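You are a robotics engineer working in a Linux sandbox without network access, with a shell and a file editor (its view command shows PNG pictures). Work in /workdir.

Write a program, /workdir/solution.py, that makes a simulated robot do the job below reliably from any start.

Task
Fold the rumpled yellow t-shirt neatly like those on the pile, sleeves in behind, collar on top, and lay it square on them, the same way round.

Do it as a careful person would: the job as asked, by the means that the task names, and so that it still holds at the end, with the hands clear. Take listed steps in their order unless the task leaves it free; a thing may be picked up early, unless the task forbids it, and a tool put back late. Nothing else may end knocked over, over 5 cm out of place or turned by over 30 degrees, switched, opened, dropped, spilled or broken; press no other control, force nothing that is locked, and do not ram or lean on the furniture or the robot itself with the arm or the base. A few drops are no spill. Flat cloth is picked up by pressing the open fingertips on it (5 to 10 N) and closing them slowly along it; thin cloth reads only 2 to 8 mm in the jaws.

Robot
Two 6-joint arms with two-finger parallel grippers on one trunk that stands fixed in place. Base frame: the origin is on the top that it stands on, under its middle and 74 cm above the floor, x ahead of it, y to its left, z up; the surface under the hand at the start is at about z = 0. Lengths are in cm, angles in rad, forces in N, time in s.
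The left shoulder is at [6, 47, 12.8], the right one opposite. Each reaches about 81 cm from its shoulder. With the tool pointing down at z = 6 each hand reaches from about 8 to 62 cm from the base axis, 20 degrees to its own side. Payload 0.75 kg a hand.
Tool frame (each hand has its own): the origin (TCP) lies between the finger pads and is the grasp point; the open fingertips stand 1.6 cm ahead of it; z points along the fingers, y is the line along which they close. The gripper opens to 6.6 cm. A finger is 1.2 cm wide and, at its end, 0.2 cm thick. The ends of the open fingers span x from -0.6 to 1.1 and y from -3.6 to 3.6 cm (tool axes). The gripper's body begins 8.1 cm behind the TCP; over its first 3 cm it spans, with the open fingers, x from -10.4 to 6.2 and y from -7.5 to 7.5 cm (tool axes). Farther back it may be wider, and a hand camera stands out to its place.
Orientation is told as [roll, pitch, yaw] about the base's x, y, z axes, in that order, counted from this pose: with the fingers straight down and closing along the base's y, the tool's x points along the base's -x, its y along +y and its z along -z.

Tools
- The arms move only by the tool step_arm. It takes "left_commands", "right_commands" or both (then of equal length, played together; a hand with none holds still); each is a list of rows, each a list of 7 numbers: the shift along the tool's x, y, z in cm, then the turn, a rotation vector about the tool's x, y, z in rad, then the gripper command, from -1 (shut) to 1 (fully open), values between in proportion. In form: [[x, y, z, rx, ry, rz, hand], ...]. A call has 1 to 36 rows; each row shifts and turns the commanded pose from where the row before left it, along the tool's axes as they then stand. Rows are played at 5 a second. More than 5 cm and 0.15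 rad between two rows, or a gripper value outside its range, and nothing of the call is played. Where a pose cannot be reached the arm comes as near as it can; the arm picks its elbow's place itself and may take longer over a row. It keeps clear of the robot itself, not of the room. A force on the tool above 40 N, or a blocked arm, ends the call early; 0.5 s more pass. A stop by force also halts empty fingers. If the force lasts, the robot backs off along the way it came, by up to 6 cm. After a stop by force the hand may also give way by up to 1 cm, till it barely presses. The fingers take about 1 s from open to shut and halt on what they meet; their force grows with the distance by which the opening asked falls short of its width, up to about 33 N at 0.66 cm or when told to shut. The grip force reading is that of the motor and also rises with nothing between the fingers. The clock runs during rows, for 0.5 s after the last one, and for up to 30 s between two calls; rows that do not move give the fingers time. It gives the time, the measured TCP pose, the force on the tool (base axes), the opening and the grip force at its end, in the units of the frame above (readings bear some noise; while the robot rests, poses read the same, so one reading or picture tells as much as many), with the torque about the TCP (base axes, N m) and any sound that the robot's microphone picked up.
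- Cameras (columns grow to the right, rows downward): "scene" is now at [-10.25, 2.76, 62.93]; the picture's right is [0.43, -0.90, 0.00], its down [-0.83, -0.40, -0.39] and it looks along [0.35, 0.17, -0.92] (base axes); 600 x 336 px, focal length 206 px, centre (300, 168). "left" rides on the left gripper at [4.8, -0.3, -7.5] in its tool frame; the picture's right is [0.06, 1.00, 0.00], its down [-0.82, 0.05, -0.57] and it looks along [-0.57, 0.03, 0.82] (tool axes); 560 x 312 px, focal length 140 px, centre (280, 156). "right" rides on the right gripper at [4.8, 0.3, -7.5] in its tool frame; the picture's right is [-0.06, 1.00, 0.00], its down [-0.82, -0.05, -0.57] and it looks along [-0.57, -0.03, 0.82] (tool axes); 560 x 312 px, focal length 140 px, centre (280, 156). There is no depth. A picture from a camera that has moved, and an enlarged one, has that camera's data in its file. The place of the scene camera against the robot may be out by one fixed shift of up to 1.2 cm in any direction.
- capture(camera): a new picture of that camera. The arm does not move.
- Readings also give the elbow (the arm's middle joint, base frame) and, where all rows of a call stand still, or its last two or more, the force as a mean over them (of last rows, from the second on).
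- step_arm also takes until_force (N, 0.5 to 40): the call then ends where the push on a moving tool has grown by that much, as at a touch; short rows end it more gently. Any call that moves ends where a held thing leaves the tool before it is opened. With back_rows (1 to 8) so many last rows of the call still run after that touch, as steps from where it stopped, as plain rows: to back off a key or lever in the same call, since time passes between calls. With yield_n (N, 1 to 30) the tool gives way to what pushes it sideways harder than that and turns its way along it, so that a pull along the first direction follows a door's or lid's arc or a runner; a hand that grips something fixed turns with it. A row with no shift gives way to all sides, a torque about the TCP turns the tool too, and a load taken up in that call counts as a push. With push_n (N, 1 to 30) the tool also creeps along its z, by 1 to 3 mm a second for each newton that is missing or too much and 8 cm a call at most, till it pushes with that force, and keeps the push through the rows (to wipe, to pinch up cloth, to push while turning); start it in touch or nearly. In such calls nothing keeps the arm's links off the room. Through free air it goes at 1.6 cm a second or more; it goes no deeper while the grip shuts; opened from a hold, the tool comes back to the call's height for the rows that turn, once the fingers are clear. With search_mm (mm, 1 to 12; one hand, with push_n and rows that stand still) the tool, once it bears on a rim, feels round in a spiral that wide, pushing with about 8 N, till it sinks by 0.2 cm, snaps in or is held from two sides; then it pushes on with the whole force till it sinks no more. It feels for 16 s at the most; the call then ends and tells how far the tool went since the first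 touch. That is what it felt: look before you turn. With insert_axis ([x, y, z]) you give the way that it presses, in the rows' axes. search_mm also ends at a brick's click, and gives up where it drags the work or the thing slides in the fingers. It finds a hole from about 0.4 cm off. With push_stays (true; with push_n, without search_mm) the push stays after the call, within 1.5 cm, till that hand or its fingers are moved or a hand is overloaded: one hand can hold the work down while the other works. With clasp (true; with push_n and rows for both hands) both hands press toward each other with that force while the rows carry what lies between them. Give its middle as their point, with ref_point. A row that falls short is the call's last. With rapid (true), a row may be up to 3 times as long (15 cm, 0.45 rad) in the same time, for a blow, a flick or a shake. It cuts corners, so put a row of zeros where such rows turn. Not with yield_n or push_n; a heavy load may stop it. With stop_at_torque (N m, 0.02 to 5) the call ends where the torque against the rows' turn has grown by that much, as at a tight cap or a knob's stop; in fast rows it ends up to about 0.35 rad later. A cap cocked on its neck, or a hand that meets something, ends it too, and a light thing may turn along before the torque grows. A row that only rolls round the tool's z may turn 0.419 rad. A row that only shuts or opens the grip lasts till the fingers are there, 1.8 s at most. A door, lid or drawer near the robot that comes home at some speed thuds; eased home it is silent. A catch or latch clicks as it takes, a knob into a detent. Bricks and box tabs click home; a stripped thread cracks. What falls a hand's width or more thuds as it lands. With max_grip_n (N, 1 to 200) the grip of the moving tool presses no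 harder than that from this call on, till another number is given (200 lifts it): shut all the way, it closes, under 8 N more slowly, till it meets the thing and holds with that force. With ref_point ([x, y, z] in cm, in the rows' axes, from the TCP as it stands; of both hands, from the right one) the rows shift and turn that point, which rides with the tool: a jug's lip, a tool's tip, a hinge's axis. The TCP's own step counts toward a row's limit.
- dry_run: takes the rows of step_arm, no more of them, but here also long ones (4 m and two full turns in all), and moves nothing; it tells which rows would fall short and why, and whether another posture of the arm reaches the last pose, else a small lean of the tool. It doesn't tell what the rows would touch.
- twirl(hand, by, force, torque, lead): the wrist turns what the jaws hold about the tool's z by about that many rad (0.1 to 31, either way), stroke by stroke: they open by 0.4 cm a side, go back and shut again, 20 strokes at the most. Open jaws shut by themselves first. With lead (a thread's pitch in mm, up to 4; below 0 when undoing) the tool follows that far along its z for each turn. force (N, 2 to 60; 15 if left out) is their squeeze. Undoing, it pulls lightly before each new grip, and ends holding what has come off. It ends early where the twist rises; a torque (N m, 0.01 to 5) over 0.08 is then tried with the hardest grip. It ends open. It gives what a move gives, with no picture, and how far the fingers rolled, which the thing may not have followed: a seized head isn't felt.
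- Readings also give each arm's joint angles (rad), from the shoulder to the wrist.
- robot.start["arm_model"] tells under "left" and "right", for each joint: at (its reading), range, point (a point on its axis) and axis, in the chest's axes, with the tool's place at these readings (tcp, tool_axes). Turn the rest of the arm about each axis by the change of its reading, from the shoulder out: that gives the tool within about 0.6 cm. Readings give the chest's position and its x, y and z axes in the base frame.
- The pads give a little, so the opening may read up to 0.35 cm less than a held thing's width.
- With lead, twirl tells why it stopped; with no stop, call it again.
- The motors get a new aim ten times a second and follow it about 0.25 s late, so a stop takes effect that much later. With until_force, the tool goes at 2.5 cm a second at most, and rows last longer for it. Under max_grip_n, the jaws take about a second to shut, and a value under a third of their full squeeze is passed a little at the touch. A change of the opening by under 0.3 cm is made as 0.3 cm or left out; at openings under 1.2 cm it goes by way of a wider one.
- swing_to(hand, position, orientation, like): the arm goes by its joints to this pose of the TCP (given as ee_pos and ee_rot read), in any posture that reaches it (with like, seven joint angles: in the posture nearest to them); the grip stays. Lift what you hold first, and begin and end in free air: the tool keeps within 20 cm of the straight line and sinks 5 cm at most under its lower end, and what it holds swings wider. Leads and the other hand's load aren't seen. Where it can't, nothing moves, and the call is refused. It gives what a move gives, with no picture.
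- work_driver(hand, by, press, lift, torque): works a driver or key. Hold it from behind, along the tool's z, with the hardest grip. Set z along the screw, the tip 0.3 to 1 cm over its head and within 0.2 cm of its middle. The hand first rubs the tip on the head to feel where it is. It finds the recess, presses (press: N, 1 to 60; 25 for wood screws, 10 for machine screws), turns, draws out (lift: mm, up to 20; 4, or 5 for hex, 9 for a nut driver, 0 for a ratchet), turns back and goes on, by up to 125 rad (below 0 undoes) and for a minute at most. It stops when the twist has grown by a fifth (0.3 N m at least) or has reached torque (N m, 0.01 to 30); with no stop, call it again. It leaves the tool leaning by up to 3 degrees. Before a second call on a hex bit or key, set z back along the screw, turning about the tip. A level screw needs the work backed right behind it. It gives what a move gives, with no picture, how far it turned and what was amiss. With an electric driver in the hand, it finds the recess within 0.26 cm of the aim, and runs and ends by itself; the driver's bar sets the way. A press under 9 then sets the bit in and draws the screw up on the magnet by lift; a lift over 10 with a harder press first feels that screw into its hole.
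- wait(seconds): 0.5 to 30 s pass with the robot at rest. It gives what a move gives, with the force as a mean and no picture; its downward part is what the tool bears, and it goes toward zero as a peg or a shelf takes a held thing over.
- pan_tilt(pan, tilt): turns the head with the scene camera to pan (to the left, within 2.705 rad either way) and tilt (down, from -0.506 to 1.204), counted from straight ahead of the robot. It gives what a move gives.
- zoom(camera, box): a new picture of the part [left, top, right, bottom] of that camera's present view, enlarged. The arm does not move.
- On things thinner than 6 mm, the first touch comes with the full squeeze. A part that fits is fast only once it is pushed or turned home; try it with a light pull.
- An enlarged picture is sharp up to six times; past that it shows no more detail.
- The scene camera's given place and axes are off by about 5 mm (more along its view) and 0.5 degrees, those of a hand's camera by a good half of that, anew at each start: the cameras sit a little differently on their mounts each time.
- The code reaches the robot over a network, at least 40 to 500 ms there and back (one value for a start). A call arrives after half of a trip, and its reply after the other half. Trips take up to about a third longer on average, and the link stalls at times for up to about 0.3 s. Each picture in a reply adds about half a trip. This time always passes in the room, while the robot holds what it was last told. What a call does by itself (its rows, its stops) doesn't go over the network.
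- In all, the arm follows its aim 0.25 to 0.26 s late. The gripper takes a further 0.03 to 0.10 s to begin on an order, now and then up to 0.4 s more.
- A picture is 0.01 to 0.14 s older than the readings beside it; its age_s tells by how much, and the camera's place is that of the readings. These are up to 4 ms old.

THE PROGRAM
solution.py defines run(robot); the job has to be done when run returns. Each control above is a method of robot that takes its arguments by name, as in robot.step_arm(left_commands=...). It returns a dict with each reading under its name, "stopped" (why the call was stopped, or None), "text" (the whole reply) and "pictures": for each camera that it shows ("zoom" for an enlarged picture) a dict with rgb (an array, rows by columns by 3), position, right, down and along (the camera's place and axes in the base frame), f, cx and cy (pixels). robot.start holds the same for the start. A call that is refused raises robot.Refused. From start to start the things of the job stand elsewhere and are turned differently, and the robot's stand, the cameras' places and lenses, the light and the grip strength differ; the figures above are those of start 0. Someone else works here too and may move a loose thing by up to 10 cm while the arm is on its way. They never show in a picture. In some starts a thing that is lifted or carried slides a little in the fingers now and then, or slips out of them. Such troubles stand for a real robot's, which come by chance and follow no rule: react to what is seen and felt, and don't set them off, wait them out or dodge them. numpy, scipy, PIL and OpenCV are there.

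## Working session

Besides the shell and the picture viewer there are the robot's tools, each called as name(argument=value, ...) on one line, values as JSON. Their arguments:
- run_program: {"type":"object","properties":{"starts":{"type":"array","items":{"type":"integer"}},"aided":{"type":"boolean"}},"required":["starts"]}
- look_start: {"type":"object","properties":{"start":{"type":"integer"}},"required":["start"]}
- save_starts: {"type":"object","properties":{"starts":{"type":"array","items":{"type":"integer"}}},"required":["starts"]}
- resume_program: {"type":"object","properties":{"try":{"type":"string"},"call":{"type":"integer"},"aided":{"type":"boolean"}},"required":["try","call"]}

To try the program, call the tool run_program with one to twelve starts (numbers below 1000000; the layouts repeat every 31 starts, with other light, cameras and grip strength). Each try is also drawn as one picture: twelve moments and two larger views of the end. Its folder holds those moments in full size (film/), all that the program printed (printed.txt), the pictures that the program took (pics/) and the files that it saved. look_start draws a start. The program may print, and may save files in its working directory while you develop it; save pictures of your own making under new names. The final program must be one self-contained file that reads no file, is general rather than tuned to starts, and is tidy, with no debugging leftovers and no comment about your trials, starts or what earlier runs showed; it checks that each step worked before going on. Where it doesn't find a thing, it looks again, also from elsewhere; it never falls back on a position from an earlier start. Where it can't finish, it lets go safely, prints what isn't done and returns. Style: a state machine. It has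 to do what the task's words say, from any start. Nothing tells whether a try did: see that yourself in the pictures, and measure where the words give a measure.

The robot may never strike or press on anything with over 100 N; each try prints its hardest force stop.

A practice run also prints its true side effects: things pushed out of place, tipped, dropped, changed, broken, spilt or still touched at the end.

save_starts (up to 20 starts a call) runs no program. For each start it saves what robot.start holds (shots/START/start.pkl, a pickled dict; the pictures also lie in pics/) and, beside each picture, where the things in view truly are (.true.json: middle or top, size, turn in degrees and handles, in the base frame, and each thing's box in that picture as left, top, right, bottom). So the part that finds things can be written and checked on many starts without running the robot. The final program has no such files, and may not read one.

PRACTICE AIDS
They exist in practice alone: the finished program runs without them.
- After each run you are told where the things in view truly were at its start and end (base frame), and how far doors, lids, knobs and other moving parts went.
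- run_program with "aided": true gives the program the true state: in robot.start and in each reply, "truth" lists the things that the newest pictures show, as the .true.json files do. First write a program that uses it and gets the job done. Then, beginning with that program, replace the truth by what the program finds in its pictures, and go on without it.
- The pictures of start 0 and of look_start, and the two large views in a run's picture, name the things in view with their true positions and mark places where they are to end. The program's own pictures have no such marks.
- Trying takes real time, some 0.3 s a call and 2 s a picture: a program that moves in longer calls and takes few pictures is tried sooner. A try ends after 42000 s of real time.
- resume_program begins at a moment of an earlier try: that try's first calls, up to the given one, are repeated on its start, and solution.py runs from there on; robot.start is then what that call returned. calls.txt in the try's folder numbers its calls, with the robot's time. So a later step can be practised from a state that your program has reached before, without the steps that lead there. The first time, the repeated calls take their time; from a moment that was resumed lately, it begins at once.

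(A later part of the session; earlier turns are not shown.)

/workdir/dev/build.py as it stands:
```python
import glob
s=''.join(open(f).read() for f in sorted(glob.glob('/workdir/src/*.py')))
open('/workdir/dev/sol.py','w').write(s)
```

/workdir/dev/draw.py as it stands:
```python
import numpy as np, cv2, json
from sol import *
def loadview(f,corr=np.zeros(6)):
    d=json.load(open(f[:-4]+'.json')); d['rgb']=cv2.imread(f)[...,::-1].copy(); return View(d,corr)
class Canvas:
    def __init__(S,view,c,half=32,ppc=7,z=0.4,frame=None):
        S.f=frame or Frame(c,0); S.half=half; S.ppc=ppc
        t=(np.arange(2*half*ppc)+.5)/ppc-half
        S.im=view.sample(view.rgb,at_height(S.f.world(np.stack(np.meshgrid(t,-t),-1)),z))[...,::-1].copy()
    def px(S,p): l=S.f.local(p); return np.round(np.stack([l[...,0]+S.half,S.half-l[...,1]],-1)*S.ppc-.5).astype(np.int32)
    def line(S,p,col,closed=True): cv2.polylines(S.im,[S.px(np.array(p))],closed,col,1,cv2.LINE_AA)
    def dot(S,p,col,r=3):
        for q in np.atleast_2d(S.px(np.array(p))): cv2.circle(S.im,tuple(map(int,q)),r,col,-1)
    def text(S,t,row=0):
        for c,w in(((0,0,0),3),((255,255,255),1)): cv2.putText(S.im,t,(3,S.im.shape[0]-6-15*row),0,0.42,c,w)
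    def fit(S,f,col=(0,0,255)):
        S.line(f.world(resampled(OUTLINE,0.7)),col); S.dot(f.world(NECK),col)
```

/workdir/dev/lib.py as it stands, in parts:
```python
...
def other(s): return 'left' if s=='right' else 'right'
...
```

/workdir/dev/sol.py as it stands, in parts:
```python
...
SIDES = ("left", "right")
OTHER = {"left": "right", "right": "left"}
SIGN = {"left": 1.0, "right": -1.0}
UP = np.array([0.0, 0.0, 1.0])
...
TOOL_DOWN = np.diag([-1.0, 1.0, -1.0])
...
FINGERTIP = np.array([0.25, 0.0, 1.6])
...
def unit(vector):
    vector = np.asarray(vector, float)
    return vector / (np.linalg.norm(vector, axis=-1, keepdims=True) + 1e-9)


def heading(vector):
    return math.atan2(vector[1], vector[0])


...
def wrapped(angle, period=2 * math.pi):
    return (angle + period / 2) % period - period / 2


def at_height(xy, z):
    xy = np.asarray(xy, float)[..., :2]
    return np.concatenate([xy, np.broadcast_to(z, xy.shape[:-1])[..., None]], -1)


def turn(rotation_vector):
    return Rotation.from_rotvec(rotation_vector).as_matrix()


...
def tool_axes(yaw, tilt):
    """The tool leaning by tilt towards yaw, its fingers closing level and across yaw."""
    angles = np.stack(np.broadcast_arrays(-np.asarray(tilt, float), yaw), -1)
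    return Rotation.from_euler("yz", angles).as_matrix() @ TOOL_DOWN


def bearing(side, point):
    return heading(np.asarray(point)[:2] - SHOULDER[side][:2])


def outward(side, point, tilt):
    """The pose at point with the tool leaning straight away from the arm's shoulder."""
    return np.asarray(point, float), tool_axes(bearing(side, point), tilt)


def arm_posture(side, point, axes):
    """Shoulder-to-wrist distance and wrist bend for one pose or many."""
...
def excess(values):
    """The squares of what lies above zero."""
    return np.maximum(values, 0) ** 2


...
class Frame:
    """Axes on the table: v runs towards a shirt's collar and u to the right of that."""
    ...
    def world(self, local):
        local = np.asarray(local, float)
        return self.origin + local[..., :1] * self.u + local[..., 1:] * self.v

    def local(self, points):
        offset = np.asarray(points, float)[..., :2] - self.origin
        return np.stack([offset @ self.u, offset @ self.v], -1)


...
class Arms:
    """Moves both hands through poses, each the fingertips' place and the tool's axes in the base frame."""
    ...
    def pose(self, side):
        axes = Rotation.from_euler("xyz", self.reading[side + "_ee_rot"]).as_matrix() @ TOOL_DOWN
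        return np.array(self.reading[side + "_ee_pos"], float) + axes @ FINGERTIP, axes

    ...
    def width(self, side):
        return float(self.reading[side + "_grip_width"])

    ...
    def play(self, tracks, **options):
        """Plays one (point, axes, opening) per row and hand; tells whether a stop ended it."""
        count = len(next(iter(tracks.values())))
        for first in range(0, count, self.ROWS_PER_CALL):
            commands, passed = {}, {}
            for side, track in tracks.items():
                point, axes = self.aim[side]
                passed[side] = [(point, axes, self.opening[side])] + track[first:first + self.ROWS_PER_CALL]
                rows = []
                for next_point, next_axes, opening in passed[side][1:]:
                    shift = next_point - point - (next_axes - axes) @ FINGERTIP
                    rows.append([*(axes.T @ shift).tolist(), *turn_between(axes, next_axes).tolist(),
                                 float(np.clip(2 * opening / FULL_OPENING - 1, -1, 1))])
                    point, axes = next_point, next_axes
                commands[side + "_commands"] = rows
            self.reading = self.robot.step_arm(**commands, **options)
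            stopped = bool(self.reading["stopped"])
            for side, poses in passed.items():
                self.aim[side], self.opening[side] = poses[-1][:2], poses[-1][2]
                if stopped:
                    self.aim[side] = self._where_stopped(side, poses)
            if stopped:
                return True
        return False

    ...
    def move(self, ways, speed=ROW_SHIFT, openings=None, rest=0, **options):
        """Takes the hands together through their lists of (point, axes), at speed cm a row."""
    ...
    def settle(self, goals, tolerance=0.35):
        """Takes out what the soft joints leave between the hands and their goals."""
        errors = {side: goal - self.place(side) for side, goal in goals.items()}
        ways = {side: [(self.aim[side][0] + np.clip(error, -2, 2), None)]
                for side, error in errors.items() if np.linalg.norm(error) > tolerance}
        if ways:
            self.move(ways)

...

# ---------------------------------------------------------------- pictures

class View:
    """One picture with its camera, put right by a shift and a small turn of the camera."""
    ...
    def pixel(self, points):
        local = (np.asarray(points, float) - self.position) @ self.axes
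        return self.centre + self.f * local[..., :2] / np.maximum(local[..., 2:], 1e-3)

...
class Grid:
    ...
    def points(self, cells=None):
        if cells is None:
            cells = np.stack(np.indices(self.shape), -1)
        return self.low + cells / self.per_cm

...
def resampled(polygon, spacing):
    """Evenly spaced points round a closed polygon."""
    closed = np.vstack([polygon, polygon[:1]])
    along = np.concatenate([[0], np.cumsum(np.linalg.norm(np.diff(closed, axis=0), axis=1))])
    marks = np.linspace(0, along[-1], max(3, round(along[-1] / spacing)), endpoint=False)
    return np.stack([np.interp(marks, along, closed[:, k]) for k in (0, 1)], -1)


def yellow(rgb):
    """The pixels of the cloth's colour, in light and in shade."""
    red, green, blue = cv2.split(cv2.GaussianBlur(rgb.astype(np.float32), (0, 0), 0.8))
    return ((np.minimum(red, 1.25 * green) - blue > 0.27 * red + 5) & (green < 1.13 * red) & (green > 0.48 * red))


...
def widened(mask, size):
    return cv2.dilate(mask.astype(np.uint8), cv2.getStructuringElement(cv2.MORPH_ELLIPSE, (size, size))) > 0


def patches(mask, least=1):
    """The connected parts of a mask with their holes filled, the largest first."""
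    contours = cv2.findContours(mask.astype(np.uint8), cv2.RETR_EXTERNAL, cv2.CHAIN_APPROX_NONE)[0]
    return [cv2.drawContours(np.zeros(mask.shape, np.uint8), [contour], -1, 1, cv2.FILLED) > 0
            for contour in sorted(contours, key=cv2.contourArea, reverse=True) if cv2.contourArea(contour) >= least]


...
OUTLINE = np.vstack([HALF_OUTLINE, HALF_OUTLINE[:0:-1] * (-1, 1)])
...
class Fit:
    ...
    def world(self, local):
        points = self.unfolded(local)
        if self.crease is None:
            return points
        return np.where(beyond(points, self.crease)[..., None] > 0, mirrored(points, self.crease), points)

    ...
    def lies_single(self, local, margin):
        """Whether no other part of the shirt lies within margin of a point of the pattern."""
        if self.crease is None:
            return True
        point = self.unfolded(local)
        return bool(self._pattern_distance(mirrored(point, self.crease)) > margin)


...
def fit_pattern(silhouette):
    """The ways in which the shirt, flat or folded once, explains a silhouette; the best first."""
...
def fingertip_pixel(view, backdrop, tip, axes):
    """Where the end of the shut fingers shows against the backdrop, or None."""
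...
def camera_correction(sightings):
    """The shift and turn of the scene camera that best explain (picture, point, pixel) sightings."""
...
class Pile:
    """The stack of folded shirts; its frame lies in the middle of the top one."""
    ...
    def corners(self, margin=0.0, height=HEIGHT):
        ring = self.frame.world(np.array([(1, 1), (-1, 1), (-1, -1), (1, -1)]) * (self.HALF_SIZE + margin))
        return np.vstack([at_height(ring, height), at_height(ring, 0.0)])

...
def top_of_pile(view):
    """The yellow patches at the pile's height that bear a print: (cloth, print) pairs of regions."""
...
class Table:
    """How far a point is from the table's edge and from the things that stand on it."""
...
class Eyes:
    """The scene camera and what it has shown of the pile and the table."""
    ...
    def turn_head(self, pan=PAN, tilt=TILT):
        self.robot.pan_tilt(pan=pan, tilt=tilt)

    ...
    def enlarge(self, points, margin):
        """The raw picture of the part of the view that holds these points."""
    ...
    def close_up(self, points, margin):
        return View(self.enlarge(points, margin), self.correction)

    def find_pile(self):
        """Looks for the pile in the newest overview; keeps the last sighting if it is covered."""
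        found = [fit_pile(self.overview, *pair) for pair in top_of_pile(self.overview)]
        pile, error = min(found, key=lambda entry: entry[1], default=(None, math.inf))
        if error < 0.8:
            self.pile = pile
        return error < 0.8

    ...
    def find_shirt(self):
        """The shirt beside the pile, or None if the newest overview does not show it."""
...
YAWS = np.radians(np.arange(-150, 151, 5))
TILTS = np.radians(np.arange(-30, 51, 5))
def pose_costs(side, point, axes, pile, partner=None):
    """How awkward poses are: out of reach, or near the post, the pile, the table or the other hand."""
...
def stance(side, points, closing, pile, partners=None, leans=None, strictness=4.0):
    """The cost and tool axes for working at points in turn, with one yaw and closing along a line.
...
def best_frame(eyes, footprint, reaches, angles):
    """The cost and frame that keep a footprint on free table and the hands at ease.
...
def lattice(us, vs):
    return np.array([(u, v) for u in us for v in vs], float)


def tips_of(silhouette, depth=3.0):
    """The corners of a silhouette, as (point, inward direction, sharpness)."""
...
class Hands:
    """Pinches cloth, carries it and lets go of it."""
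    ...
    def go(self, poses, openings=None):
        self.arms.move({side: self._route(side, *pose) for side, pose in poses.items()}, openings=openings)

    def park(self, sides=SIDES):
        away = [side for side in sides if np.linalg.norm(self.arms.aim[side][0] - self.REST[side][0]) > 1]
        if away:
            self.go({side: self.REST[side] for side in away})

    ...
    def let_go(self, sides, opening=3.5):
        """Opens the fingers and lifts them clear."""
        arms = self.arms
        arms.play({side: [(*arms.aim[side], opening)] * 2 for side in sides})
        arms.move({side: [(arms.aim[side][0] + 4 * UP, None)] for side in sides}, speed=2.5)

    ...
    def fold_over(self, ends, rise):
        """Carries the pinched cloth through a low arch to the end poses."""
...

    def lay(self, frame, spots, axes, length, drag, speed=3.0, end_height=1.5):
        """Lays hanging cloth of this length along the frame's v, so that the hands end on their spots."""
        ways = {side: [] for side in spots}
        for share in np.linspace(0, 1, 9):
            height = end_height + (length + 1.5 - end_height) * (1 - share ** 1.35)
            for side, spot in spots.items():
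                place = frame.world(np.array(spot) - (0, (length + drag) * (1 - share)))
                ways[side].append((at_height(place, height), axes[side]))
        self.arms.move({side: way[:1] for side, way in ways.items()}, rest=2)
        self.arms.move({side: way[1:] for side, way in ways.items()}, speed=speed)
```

View /workdir/view/a.png

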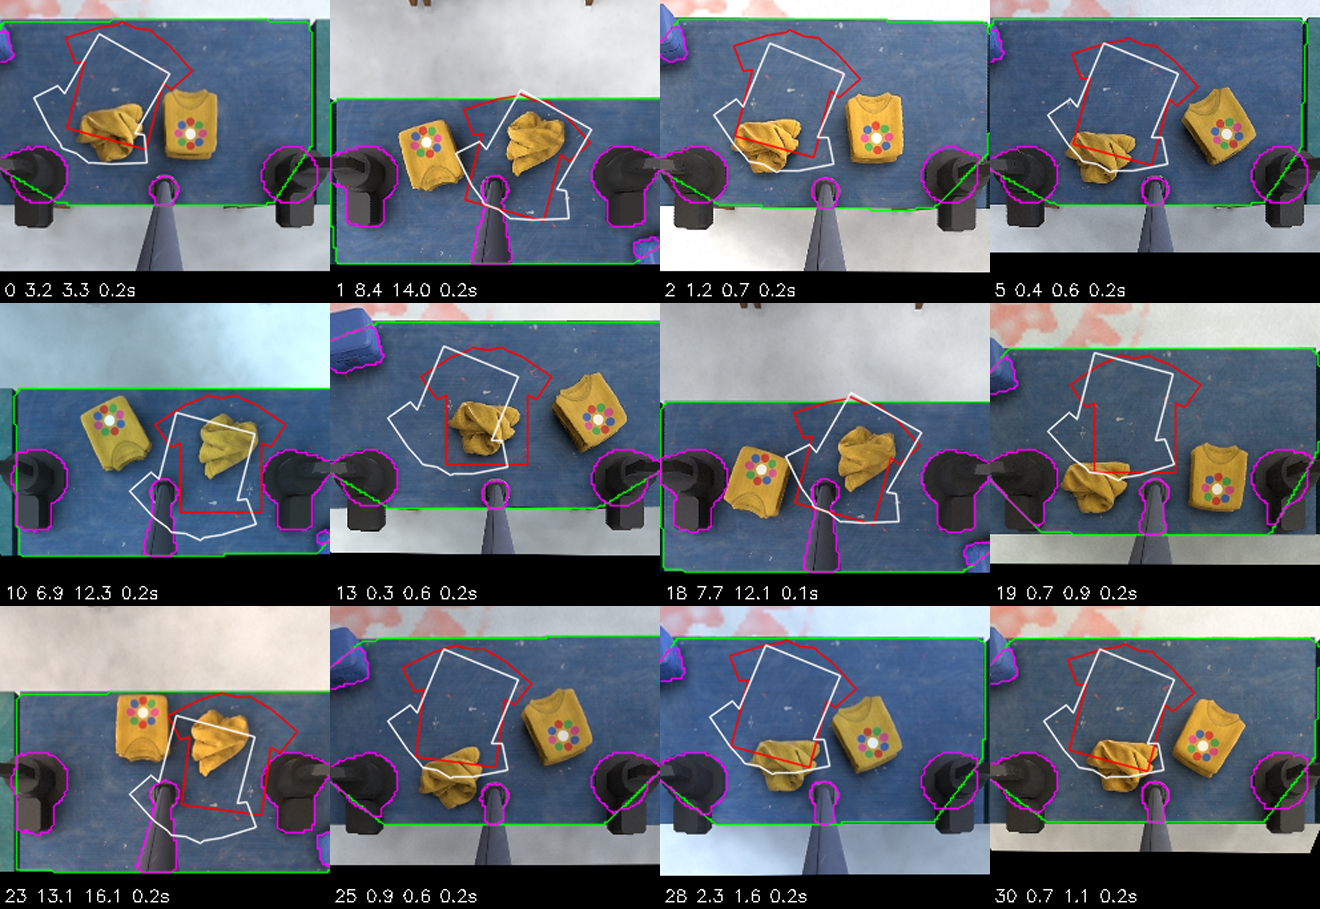

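```bash
cd /workdir; python - <<'E'
s=open('src/g_hands.py').read()
a=s.index('    def lay(')
s=s[:a]+'''    def lay(self, frame, spots, axes, length, drag, speed=3.0, end_height=1.5, base=0.0):
        """Lays hanging cloth of this length along the frame's v, so that the hands end on their spots."""
        ways = {side: [] for side in spots}
        for share in np.linspace(0, 1, 9):
            height = base + end_height + (length + 1.5 - end_height) * (1 - share ** 1.35)
            for side, spot in spots.items():
                place = frame.world(np.array(spot) - (0, (length + drag) * (1 - share)))
                ways[side].append((at_height(place, height), axes[side]))
        self.arms.move({side: way[:1] for side, way in ways.items()}, rest=2)
        self.arms.move({side: way[1:] for side, way in ways.items()}, speed=speed)
'''
open('src/g_hands.py','w').write(s)
E
python dev/build.py
cat > dev/exp7.py <<'E'
import sys,os,re,time,pickle,traceback; sys.path.insert(0,'/workdir/dev')
from draw import *
np.set_printoptions(precision=1,suppress=True,linewidth=200)
class Spy:
    def __init__(S,r): S.r=r; S.start=r.start; S.Refused=r.Refused; S.n=0; S.truth=r.start.get('truth'); S.t=0
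    def __getattr__(S,k):
        f=getattr(S.r,k)
        def g(**a):
            o=f(**a); S.n+=1; S.t=o.get('time',S.t)
            if o.get('truth') : S.truth=o['truth']
            if o.get('stopped'): print('   STOP',S.n,o['stopped'],flush=True)
            return o
        return g
def rz(a): return turn(a*UP)
class X:
    def __init__(S,robot,V):
        S.r=Spy(robot); S.V=V; S.arms=Arms(S.r); S.eyes=Eyes(S.r); S.hands=Hands(S.arms); S.t0=time.time(); S.k=0
    def note(S,tag,sides=SIDES):
        a=S.arms; o=f'[{S.r.n}] {S.r.t:.0f}s/{time.time()-S.t0:.0f} {tag}'
        for s in sides: o+=f" | {s[0]} {a.place(s)} e={a.place(s)-a.aim[s][0]} F={np.array(a.reading[s+'_ft_force'])} w={a.width(s)}"
        print(o,flush=True)
    def T(S):
        for t in S.r.truth or []:
            if t['name']=='yellow t-shirt': return t
    def save(S,tag,im): S.k+=1; cv2.imwrite(f'd{S.k:02d}_{tag}.png',im)
    def look(S,tag,park=True,fit=False):
        if park: S.hands.park()
        S.eyes.capture(); S.eyes.find_pile(); S.sight=s=S.eyes.find_shirt(); t=S.T()
        print(f'[{S.r.n}] {S.r.t:.0f}s look {tag} area={s.silhouette.area:.0f}',t and (t['own_corners'],t['neck'],t['lies_open'],t['top_z']),flush=True)
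        C=Canvas(s.view,s.silhouette.centre); txt=''
        if fit:
            S.fits=fit_pattern(s.silhouette); f=S.fits[0]; C.fit(f); txt=' '.join(f"{'F' if g.crease is None else 'c'}{g.rigid_error:.2f}" for g in S.fits); print('   fits',txt,flush=True)
        C.text(f'{tag} {txt}'); S.save(tag,C.im); return s
    def snap(S,tag):
        S.save(tag,S.eyes.capture().rgb[:,130:470,::-1].copy())
    def calibrate(S):
        e=S.eyes; e.turn_head(); S.hands.go(Hands.REST,dict.fromkeys(SIDES,0.0)); bg=e.capture(); L=[]
        for x,y,t in ((18,28,.6),(45,25,.1)):
            S.hands.go({s:outward(s,(x,y*SIGN[s],11),t) for s in SIDES})
            for s in SIDES:
                tip,R=S.arms.pose(s); p=e.enlarge(tip,7); m=fingertip_pixel(View(p),bg,tip,R)
                if m is not None: L.append((p,tip,m))
        e.correction,err=camera_correction(L); print('cal',len(L),e.correction[:3],err)
        S.hands.park(); e.table=Table(e.capture())
    def best_hand(S,pts,closing,**k):
        return min(((*stance(s,pts,closing,S.eyes.pile,**k),s) for s in SIDES),key=lambda t:t[0])
    def pinch(S,poses,opening,tag):
        for k in range(2):
            held=S.hands.pinch(poses,opening+k,6.+3*k); S.note('pinch '+tag,list(poses))
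            if len(held)==len(poses): return True
            S.hands.let_go(list(poses))
        return False
    def regrasp(S,n):
        sil=S.sight.silhouette; a=S.arms; e=S.eyes
        tips=sorted(tips_of(sil),key=lambda t:-(t[2]+0.15*np.linalg.norm(t[0]-sil.centre)))
        p,inw,_=tips[n//2%len(tips)]; g=at_height(p+2.5*inw,0.5)
        c,(R,),s=S.best_hand([g],heading(inw)+math.pi/2,strictness=1); o=OTHER[s]
        c,F=best_frame(e,lattice((-5,0,5),np.arange(-48,1,6)),[((s,),(0,0),0),((o,),(0,-44),0),((o,),(0,-30),0),((s,),(0,-44),45)],SIGN[s]*math.pi/2+np.radians(np.arange(-45,46,15)))
        if not S.pinch({s:(g,R)},4.5,'tip'): return
        up=at_height(g,38); R2=outward(s,F.world((0,-10)),0.2)[1]
        a.move({s:[(at_height(g,10),R),(up,outward(s,up,0.5)[1])]}); S.note('up',[s])
        S.hands.lay(F,{s:(0,0)},{s:R2},46,0,speed=4,end_height=6); S.note('trail',[s])
        sil=S.look('trail',False).silhouette; l=F.local(sil.outline); tip=sil.outline[l[:,1].argmin()]
        near=sil.grid.points()[sil.mask]; near=near[np.linalg.norm(near-tip,axis=1)<4]; inw=unit(near.mean(0)-tip); g=at_height(tip+2.2*inw,0.3)
        c,(R,)=stance(o,[g],heading(inw)+math.pi/2,e.pile,strictness=2)
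        if not S.pinch({o:(g,R)},3.5,'low'): S.hands.let_go([s]); return
        d=np.linalg.norm(a.place(s)-g); print('   d',d)
        best=None
        for k in (1,-1):
            sp={sd:(-k*SIGN[sd]*d/2,0) for sd in SIDES}
            c,G=best_frame(e,lattice(np.linspace(-d/2,d/2,7),(-28,-21,-14,-7,0)),[((sd,),sp[sd],0) for sd in SIDES]+[((sd,),(sp[sd][0],-34),30) for sd in SIDES]+[((sd,),(0,-24),0) for sd in SIDES],np.radians(np.arange(-45,46,15))+(k<0)*math.pi)
            if best is None or c<best[0]: best=(c,G,k)
        c,G,k=best; ax={sd:outward(sd,G.world((-k*SIGN[sd]*d/2,-10)),0.25)[1] for sd in SIDES}
        at=lambda dd,sd:(at_height(G.world((-k*SIGN[sd]*dd/2,-35)),33),ax[sd])
        a.move({sd:[(at_height(a.place(sd),14),None),at(d-6,sd),at(d-2,sd)] for sd in SIDES}); f0=None
        for dd in d+np.arange(-2,7,1.5):
            a.move({sd:[at(dd,sd)] for sd in SIDES}); w=unit(a.place('left')-a.place('right'))
            f=(np.array(a.reading['right_ft_force'])@w,-np.array(a.reading['left_ft_force'])@w); f0=f0 or sum(f)/2
            print(f"   stretch cmd={dd:.1f} meas={np.linalg.norm(a.place('left')-a.place('right')):.1f} f={f[0]:.1f},{f[1]:.1f} w={a.width('left')},{a.width('right')}",flush=True)
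            if sum(f)/2-f0>9: dd-=1.5; break
        S.snap('stretch'); sp={sd:(-k*SIGN[sd]*dd/2,0) for sd in SIDES}
        S.hands.lay(G,sp,ax,31,4,speed=3.5); S.note('laid'); S.hands.let_go(SIDES)
    def spread(S,fit,pair,length):
        a=S.arms; e=S.eyes; V=S.V; P=fit.world(pair); vv=fit.world(pair+(0,0.3))-P; best=None
        for order in ((0,1),(1,0)):
            r=[stance(s,[at_height(P[i],.3)],heading(vv[i])+V['sh_close'],e.pile,partners=[P[1-i]],strictness=2) for s,i in zip(SIDES,order)]
            c=r[0][0]+r[1][0]+(P[order[1]][1]-P[order[0]][1])*.3
            if best is None or c<best[0]: best=(c,order,r)
        c,order,r=best; poses={s:(at_height(P[i],.3),r[j][1][0]) for j,(s,i) in enumerate(zip(SIDES,order))}
        op=V['sh_open']; line=unit(P[order[0]]-P[order[1]])
        d=np.linalg.norm(pair[0]-pair[1])-sum(max(.5,abs(R[:2,1]@line)*op/2-.4) for _,R in poses.values())+V['sh_extra']
        fp=np.vstack([resampled(OUTLINE,4),lattice((-8,0,8),(10,20,30))]); pts=lattice((22,-22),(31,)).tolist()+lattice((14,-14),(2,)).tolist(); v0=pair[0][1]
        if v0<20: fp=fp*(1,-1)+(0,44); pts=np.array(pts)*(1,-1)+(0,44); v0=44-v0
        best=None
        for k in (1,-1):
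            re_=[((sd,),(-k*SIGN[sd]*d/2,v_),h) for sd in SIDES for v_,h in((v0,0),(-3,40))]+[(SIDES,q,0) for q in pts]+[(('right',),(0,22),0)]
            c,G=best_frame(e,fp,re_,np.radians(np.arange(-45,46,7.5))+(k<0)*math.pi); c-=5*(k==V['dirs'][S.nl%len(V['dirs'])])
            if best is None or c<best[0]: best=(c,G,k)
        c,G,k=best; S.nl+=1
        if not S.pinch(poses,op,'pair'): return
        D=wrapped(heading(-k*G.u)-heading(line)); ax={s:rz(D)@R for s,(_,R) in poses.items()}
        for s in SIDES:
            z=ax[s][:,2]; ax[s]=turn(unit(np.cross(z,-UP))*math.acos(np.clip(-z[2],-1,1)))@ax[s]
        mid=P.mean(0); print('   d',d,'turn',np.degrees(D),'k',k)
        a.move({s:[(at_height(poses[s][0],6),None),(at_height(mid+SIGN[s]*line*d/2,26),None)] for s in SIDES})
        sp={s:(-k*SIGN[s]*d/2,v0) for s in SIDES}
        a.move({s:[(at_height(G.world((sp[s][0],v0-length-V['drag'])),length+3),ax[s])] for s in SIDES}); S.note('hang')
        e.turn_head(0,0.75); S.snap('hang'); e.turn_head()
        S.hands.lay(G,sp,ax,length,V['drag'],speed=V['lay_speed']); S.note('laid')
        S.release({s:at_height(G.world(sp[s]),1.2) for s in SIDES},op)
    def release(S,goals,op):
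        S.arms.settle(goals)
        if S.V['unpleat']:
            a=S.arms; a.play({s:[(a.aim[s][0]-UP*(a.place(s)[2]-g[2]+1.1),a.aim[s][1],w) for w in (0,0,0,op/2,op,op)] for s,g in goals.items()}); S.note('unpleat',list(goals))
        S.hands.let_go(list(goals),op)
    def fold(S,items,op,rise,tag,lean):
        # items: (pick xy, crease frame point, fold direction, closing angle)
        a=S.arms; out={}; two=len(items)==2; opts=[]
        def plan(s,it,other):
            p,cp,n,cl=it; half=(cp-p)@n; q=p+2*half*n
            k=dict(leans=[-n*lean*0,-n*lean]) ; 
            if other is not None: k['partners']=[other[0],other[0]+2*((other[1]-other[0])@other[2])*other[2]]
            c,(R1,R2)=stance(s,[at_height(p,.3),at_height(q,1.5)],cl,S.eyes.pile,**k)
            eff=max(.6,abs(R1[:2,1]@n)*op/2-.3); q=q-n*(eff+.6)
            return c,(at_height(p,.3),R1),(at_height(q,1.6),R2)
        if two: opts=[{s:plan(s,items[i],items[1-i]) for s,i in zip(SIDES,o)} for o in((0,1),(1,0))]
        else: opts=[{s:plan(s,items[0],None)} for s in SIDES]
        b=min(opts,key=lambda o:sum(v[0] for v in o.values())); cost=sum(v[0] for v in b.values()); print('   fold',tag,'cost %.1f'%cost,{s:(round(math.degrees(heading(v[1][1][:,1]))),round(math.degrees(math.acos(-v[1][1][2,2]))),round(math.degrees(math.acos(-v[2][1][2,2])))) for s,v in b.items()},flush=True)
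        if two and cost>14: return None
        S.hands.park([s for s in SIDES if s not in b])
        if not S.pinch({s:v[1] for s,v in b.items()},op,tag): return False
        S.hands.fold_over({s:v[2] for s,v in b.items()},rise); S.note('over',list(b)); S.snap(tag+'_held')
        S.release({s:v[2][0] for s,v in b.items()},op); return True
    def corner_near(S,p,lim=5):
        t=[x for x in tips_of(S.sight.silhouette) if x[2]>.7]; q=min(t,key=lambda x:np.linalg.norm(x[0]-p))[0]
        return q if np.linalg.norm(q-p)<lim else p
    def folds(S,fit):
        V=S.V; F=fit.frame; W=V['W']
        for g in (1,-1):
            n=-g*F.u; cp=F.world((g*W,20)); sl=np.array(V['sleeve'])*(g,1)
            hem=lambda c:(c+F.world(np.array(V['hem'])*(g,1))-F.origin,cp,n,F.angle+V['hem_close'])
            I={'s':(fit.world(sl),cp,n,F.angle+V['sl_close'])}; c0=fit.world((g*15.3,0)); c0=S.corner_near(c0,3); I['h']=hem(c0)
            order=V['order']
            if order=='2':
                if S.fold([I['s'],I['h']],V['op'],V['rise'],f'both{g}',V['lean']) is None: order='sh'
                else: S.look(f'side{g}')
            if order!='2':
                for k in order:
                    if k=='h': I['h']=hem(S.corner_near(c0))
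                    S.fold([I[k]],V['op'],V['rise'],f'{k}{g}',V['lean']); S.look(f'{k}{g}')
        l=F.local(S.sight.silhouette.outline); mid=l[np.abs(l[:,0])<6,1]; lo,hi=np.percentile(mid,15),mid.max(); print('   strip',lo,hi,np.percentile(l[:,0],[3,97]))
        cp=F.world((0,hi-22.3)); h=V['half']
        r=None
        if h[0]=='2': r=S.fold([(F.world((g*h[1],lo+h[2])),cp,F.v,F.angle+h[3]) for g in(1,-1)],4,V['rise'],'half2',V['lean'])
        if r is None: S.fold([(F.world((0,lo+h[2])),cp,F.v,F.angle+h[3])],5,V['rise'],'half1',V['lean'])
        S.look('packet'); return F
    def transfer(S,F):
        a=S.arms; e=S.eyes; kind,inset,op,cl,drag=S.V['tr']; s='right'
        l=F.local(S.sight.silhouette.outline); u0=np.percentile(l[:,0],[10,90]).mean(); mid=l[np.abs(l[:,0]-u0)<5,1]; lo,hi=np.percentile(mid,15),np.percentile(mid,85); print('   packet',lo,hi,np.percentile(l[:,0],[10,90]))
        Pf=e.pile.frame; D=wrapped(Pf.angle-F.angle-math.pi); L=hi-lo
        if kind=='fold': g=F.world((u0,lo+inset)); G=Frame(Pf.world((0,-L/2+1.5)),Pf.angle+math.pi)
        else: g=F.world((u0,hi-inset)); G=Frame(Pf.world((0,L/2-1.5)),Pf.angle)
        g=at_height(g,.5); q=at_height(G.origin,8); best=None
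        for DD in (D,D-2*math.pi*np.sign(D)):
            yaws=bearing(s,g)+YAWS; Y,T=[x.ravel() for x in np.meshgrid(yaws,TILTS)]
            c=6*wrapped(Y+math.pi/2-F.angle-cl,math.pi)**2+2*T**2+pose_costs(s,g,tool_axes(Y,T),Pile(Frame((99,99),0)))+pose_costs(s,q,tool_axes(Y+DD,T),e.pile)+50*excess(np.abs(Y+DD-bearing(s,q))-2.7)+.2*abs(DD)
            i=c.argmin()
            if best is None or c[i]<best[0]: best=(c[i],Y[i],T[i],DD)
        c,y,t,DD=best; print('   transfer',c,np.degrees([y,t,DD]),flush=True)
        if not S.pinch({s:(g,tool_axes(y,t))},op,'packet'): return
        st=at_height(G.world((0,-L-drag)),L+8)
        a.move({s:[(at_height(g,3),None)]},speed=1.5); S.note('lift3',[s])
        away=F.v*(1 if kind=='fold' else -1); top=at_height(g[:2]+away*8,L+8)
        a.move({s:[(at_height(g[:2]+away*3,12),None),(top,None)]},speed=2.5); S.note('lifted',[s]); S.snap('lifted')
        a.move({s:[(top+(st-top)*k,tool_axes(y+DD*k,t)) for k in np.linspace(0,1,7)[1:]]},speed=3); S.snap('above')
        S.hands.lay(G,{s:(0,0)},{s:tool_axes(y+DD,t)},L-2,drag+2,speed=2,end_height=2.5,base=6.2); S.note('onpile',[s]); S.snap('onpile')
        a.settle({s:at_height(G.origin,8.4)}); S.hands.let_go([s],op); S.hands.park(); e.capture()
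        v=e.close_up(at_height(Pf.origin,7),17); C=Canvas(v,Pf.origin,20,11,7.5,Pf); C.line(e.pile.corners()[:4],(0,0,255)); S.save('end',C.im); print('END',S.T(),flush=True)
    def run(S):
        S.calibrate(); S.nl=0; n=0; V=S.V
        for loop in range(7):
            S.look(f'L{loop}',fit=loop>0)
            if loop:
                flat=[f for f in S.fits if f.crease is None][0]; f=S.fits[0]
                if flat.rigid_error<V['ok']+.25*(S.nl>1) and S.nl>=V['minlay']: S.transfer(S.folds(flat)); return
                if flat.rigid_error<f.rigid_error+.3: f=flat
                sh=np.array(V['sh'])*[(1,1),(-1,1)]; hm=np.array([(13.3,2),(-13.3,2)])
                if f.rigid_error<1.45:
                    if all(f.lies_single(p,1.5) for p in sh): S.spread(f,sh,39.5); continue
                    if all(f.lies_single(p,1.5) for p in hm): S.spread(f,hm,42); continue
            S.regrasp(n); n+=1
H=math.pi/2
BASE=dict(sh=(11.5,38.8),sh_close=0,sh_open=3.5,sh_extra=.3,dirs=(-1,1),drag=5,lay_speed=3,unpleat=0,ok=.9,minlay=1,W=9.3,sleeve=(21.3,31.8),sl_close=0,hem=(-1.3,2.1),hem_close=0,order='sh',op=3.5,rise=.65,lean=.5,half=('1',0,1.6,H),tr=('fold',1.5,6,0,2))
VAR={12:dict(order='2',half=('2',7.5,1.6,H)),13:dict(unpleat=1,tr=('fold',3,5,0,2)),14:dict(order='hs',tr=('fold',1.5,6.5,H,2)),16:dict(order='2',unpleat=1,half=('2',7,2.3,0),tr=('collar',1.5,6,0,2)),
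 17:dict(sh=(12.5,38.3),minlay=2,sleeve=(20,30),half=('1',0,2.8,0)),5:dict(dirs=(1,-1),minlay=2,hem=(-2,1.6),hem_close=H,sl_close=H,tr=('fold',0.5,6.5,0,2)),19:dict(dirs=(1,-1),order='2',W=8.6,lean=0,half=('2',7.5,1.6,H),tr=('collar',3,6,H,2)),
 25:dict(sh_close=H,drag=9,order='hs',W=8.6,unpleat=1,tr=('fold',1.5,6,0,6)),2:dict(sh=(10,39.6),lay_speed=4.5,hem=(-.8,1.6),hem_close=H,rise=.45),30:dict(drag=2,sleeve=(19,34),op=2.6,sh_open=2.6,tr=('fold',2.5,6.5,H,5)),
 43:dict(dirs=(1,-1),order='2',rise=.9,lean=.8,half=('2',9,1.6,H),tr=('fold',2.5,6.5,0,0)),44:dict(sh=(14.5,37),order='hs',lean=0,op=4.5,half=('1',0,2.8,0),tr=('collar',0.5,6.5,0,2))}
def run(robot):
    sys.stdout=open('log.txt','w'); no=int(re.findall(r'start(\d+)',os.getcwd())[-1])
    try: X(robot,{**BASE,**VAR.get(no,{})}).run()
    except Exception: traceback.print_exc(file=sys.stdout)
    sys.stdout.flush()
E
cat > solution.py <<'E'
import sys; sys.path.insert(0,'/workdir/dev')
from exp7 import run
E
cat > dev/fake.py <<'E'
# kinematic stand-in robot for smoke tests: replays given pictures
import sys,pickle,numpy as np,cv2,json; sys.path.insert(0,'/workdir/dev')
from sol import *
class Fake:
    class Refused(Exception): pass
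    def __init__(S,s,shape=None):
        S.start=pickle.load(open(f'/workdir/shots/{s}/start.pkl','rb')); S.D=pickle.load(open(f'/workdir/runs/006_start{s}/D.pkl','rb')); S.R={k:v for k,v in S.start.items() if k!='pictures'}; S.t=0; S.shape=shape; S.maxspan=0
    def out(S,**k): return {**S.R,'time':S.t,'stopped':None,**k}
    def pan_tilt(S,pan,tilt): return S.out()
    def wait(S,seconds): return S.out()
    def pic(S):
        p=dict(S.D['scene']); im=p['rgb'].copy()
        if S.shape is not None:
            v=View(p); m=patches(yellow(im)); pile=max(top_of_pile(v),key=lambda q:q[1].area)[1].centre; pp=v.pixel(at_height(pile,6.2)).astype(int)
            for q in m:
                if not q[pp[1],pp[0]]: im[widened(q,5)]=im[110,300]
            cv2.fillPoly(im,[v.pixel(at_height(S.shape,.5)).astype(np.int32)],(220,170,50))
        p['rgb']=im; return p
    def capture(S,camera): return S.out(pictures={'scene':S.pic()})
    def zoom(S,camera,box):
        p=S.pic(); k=min(600/(box[2]-box[0]),336/(box[3]-box[1])); c=np.array([box[0]+box[2],box[1]+box[3]])/2; t=np.array([300,168])-k*c
        p['rgb']=cv2.warpAffine(p['rgb'],np.array([[k,0,t[0]],[0,k,t[1]]]),(600,336)); p['f']*=k; p['cx']=p['cx']*k+t[0]; p['cy']=p['cy']*k+t[1]
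        return S.out(pictures={'zoom':p})
    def step_arm(S,**k):
        for s in SIDES:
            rows=k.get(s+'_commands')
            if not rows: continue
            assert len(rows)<=36
            p=np.array(S.R[s+'_ee_pos'],float); R=Rotation.from_euler('xyz',S.R[s+'_ee_rot']).as_matrix()@TOOL_DOWN
            for r in rows:
                assert np.linalg.norm(r[:3])<=5 and np.linalg.norm(r[3:6])<=.15,r
                p=p+R@r[:3]; R=R@turn(r[3:6]); sp,b=arm_posture(s,p+R@FINGERTIP,R); assert sp<59,(s,p,sp)
            S.R[s+'_ee_pos']=p.tolist(); S.R[s+'_ee_rot']=Rotation.from_matrix(R@TOOL_DOWN).as_euler('xyz').tolist(); S.R[s+'_grip_width']=max(.3,(rows[-1][6]+1)*3.3); n=len(rows)
        S.t+=n*.2+.7; return S.out()
E
mkdir -p /tmp/ft && cd /tmp/ft && rm -f *.png && cat > t.py <<'E'
import sys; sys.path.insert(0,'/workdir/dev')
from fake import *; import exp7
from exp7 import *
exp7.camera_correction=lambda L:(np.zeros(6),0)
for no in (12,16,5):
    r=Fake(13); x=X(r,{**BASE,**VAR[no]}); x.calibrate(); x.nl=0; x.look('a')
    if no==12: x.regrasp(0)
    r.shape=Frame((52,8),2.8).world(OUTLINE); x.look('b',fit=True); f=[f for f in x.fits if f.crease is None][0]
    if no==12: x.spread(f,np.array(BASE['sh'])*[(1,1),(-1,1)],39.5)
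    x.transfer(x.folds(f))
E
python t.py 2>&1 | cut -c1-170 | grep -v "pinch\|over\|look" | head -70
```

```text
cal 1 [0. 0. 0.] 0
[16] 18s/0 up | l [26.1 15.7 38.6] e=[-0.  -0.   0.6] F=[ 0.2  0.1 -0.2] w=0.3
[18] 24s/1 trail | l [44.  21.5  6.6] e=[-0.  -0.   0.6] F=[ 0.2  0.1 -0.2] w=0.3
   d 33.81049717030176
   stretch cmd=31.8 meas=31.8 f=-0.3,-0.0 w=0.3,0.3
   stretch cmd=33.3 meas=33.3 f=-0.3,-0.0 w=0.3,0.3
   stretch cmd=34.8 meas=34.8 f=-0.3,-0.0 w=0.3,0.3
   stretch cmd=36.3 meas=36.3 f=-0.3,-0.0 w=0.3,0.3
   stretch cmd=37.8 meas=37.8 f=-0.3,-0.0 w=0.3,0.3
   stretch cmd=39.3 meas=39.3 f=-0.3,-0.0 w=0.3,0.3
[32] 44s/1 laid | l [32.4 27.1  2.1] e=[-0.   0.   0.6] F=[ 0.2  0.1 -0.2] w=0.3 | r [ 42.6 -10.9   2.1] e=[-0.   0.   0.6] F=[ 0.1 -0.3 -1. ] w=0.3
   fits c0.98 c0.98 c0.73 c0.78 F0.98
   d 22.3 turn 12.949925749997075 k -1
[42] 62s/5 hang | l [58.6 12.  43.1] e=[0.  0.  0.6] F=[ 0.2  0.1 -0.2] w=0.3 | r [ 55.6 -10.1  43.1] e=[0.  0.  0.6] F=[ 0.1 -0.3 -1. ] w=0.3
[47] 69s/6 laid | l [14.4 17.8  2.1] e=[ 0.  -0.   0.6] F=[ 0.2  0.1 -0.2] w=0.3 | r [11.5 -4.3  2.1] e=[-0.  -0.   0.6] F=[ 0.1 -0.3 -1. ] w=0.3
   fold both1 cost 1047.7 {'left': (156, 0, 30), 'right': (145, 50, 50)}
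   fold s1 cost 0.4 {'left': (156, 0, 30)}
   fold h1 cost 0.7 {'left': (143, 0, 25)}
   fold both-1 cost 3.0 {'left': (-20, 0, 30), 'right': (157, 5, 40)}
   strip -0.46726596388582436 43.65721999070838 [-25.2  21.6]
   fold half2 cost 5.0 {'left': (48, 30, 35), 'right': (114, 30, 50)}
   packet -0.5049645982597893 43.346122114661476 [-24.1  17.6]
   transfer 1.1654961910177513 [70.6 40.  54.6]
[99] 156s/8 lift3 | r [50.2  6.7  3.6] e=[-0.  -0.   0.6] F=[ 0.1 -0.3 -1. ] w=0.3
[100] 161s/8 lifted | r [42.1  8.6 51.9] e=[ 0.  -0.   0.6] F=[ 0.1 -0.3 -1. ] w=0.3
[105] 172s/9 onpile | r [ 11.3 -43.3   9.3] e=[-0.   0.   0.6] F=[ 0.1 -0.3 -1. ] w=0.3
END None
cal 1 [0. 0. 0.] 0
   fits c0.98 c0.98 c0.73 c0.78 F0.98
   fold both1 cost 1047.7 {'left': (156, 0, 30), 'right': (145, 50, 50)}
   fold s1 cost 0.4 {'left': (156, 0, 30)}
[21] 22s/4 unpleat | l [22.5 19.6  0.5] e=[-0.  -0.   0.6] F=[ 0.2  0.1 -0.2] w=3.4999999999999996
   fold h1 cost 0.7 {'left': (143, 0, 25)}
[33] 38s/4 unpleat | l [52.9 16.6  0.5] e=[-0.  -0.   0.6] F=[ 0.2  0.1 -0.2] w=3.4999999999999996
   fold both-1 cost 3.0 {'left': (-20, 0, 30), 'right': (157, 5, 40)}
[45] 58s/5 unpleat | l [23.  22.9  0.5] e=[ 0.  -0.   0.6] F=[ 0.2  0.1 -0.2] w=3.4999999999999996 | r [49.   6.1  0.5] e=[-0.  -0.   0.6] F=[ 0.1 -0.3 -1. ] w=3.49999999
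   strip -0.46726596388582436 43.65721999070838 [-25.2  21.6]
   fold half2 cost 1.6 {'left': (157, 5, 5), 'right': (155, 30, 30)}
[57] 80s/5 unpleat | l [18.1 28.9  0.5] e=[-0.  -0.   0.6] F=[ 0.2  0.1 -0.2] w=4.0 | r [13.5 15.7  0.5] e=[-0.  -0.   0.6] F=[ 0.1 -0.3 -1. ] w=4.0
   packet -0.5049645982597893 43.346122114661476 [-24.1  17.6]
   transfer 0.7827964593301917 [75.2 30.  54.6]
[66] 95s/5 lift3 | r [11.6 20.3  3.6] e=[-0.  -0.   0.6] F=[ 0.1 -0.3 -1. ] w=0.3
[67] 100s/6 lifted | r [19.2 17.6 52.5] e=[-0.  -0.   0.6] F=[ 0.1 -0.3 -1. ] w=0.3
[74] 124s/10 onpile | r [ 44.6 -19.9   9.3] e=[-0.  -0.   0.6] F=[ 0.1 -0.3 -1. ] w=0.3
END None
cal 1 [0. 0. 0.] 0
   fits c0.98 c0.98 c0.73 c0.78 F0.98
   fold s1 cost 0.0 {'left': (71, 0, 0)}
   fold h1 cost 0.0 {'left': (72, 0, 5)}
Traceback (most recent call last):
  File "/tmp/ft/t.py", line 10, in <module>
    x.transfer(x.folds(f))
               ~~~~~~~^^^
  File "/workdir/dev/exp7.py", line 150, in folds
  File "/workdir/dev/exp7.py", line 128, in fold
    b=min(opts,key=lambda o:sum(v[0] for v in o.values())); cost=sum(v[0] for v in b.values()); print('   fold',tag,'cost %.1f'%cost,{s:(round(math.degrees(heading(v[1][1
                                                                                                                                                                          
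ValueError: math domain error
```

```bash
cd /workdir; sed -i 's/math.acos(-v\[1\]\[1\]\[2,2\])/math.acos(min(1,-v[1][1][2,2]))/; s/math.acos(-v\[2\]\[1\]\[2,2\])/math.acos(min(1,-v[2][1][2,2]))/; s/for loop in range(7)/for loop in range(6)/; s/V\[.ok.\]+.25\*(S.nl>1)/V["ok"]+.4*(S.nl>1)/' dev/exp7.py; cd /tmp/ft; python t.py 2>&1 | tail -3
```

```text
[73] 100s/6 lifted | r [42.8  7.7 51.9] e=[-0.2 -0.5  0.6] F=[ 0.1 -0.3 -1. ] w=0.3
[78] 111s/7 onpile | r [ 11.1 -43.8   9.3] e=[-0.2 -0.5  0.6] F=[ 0.1 -0.3 -1. ] w=0.3
END None
```

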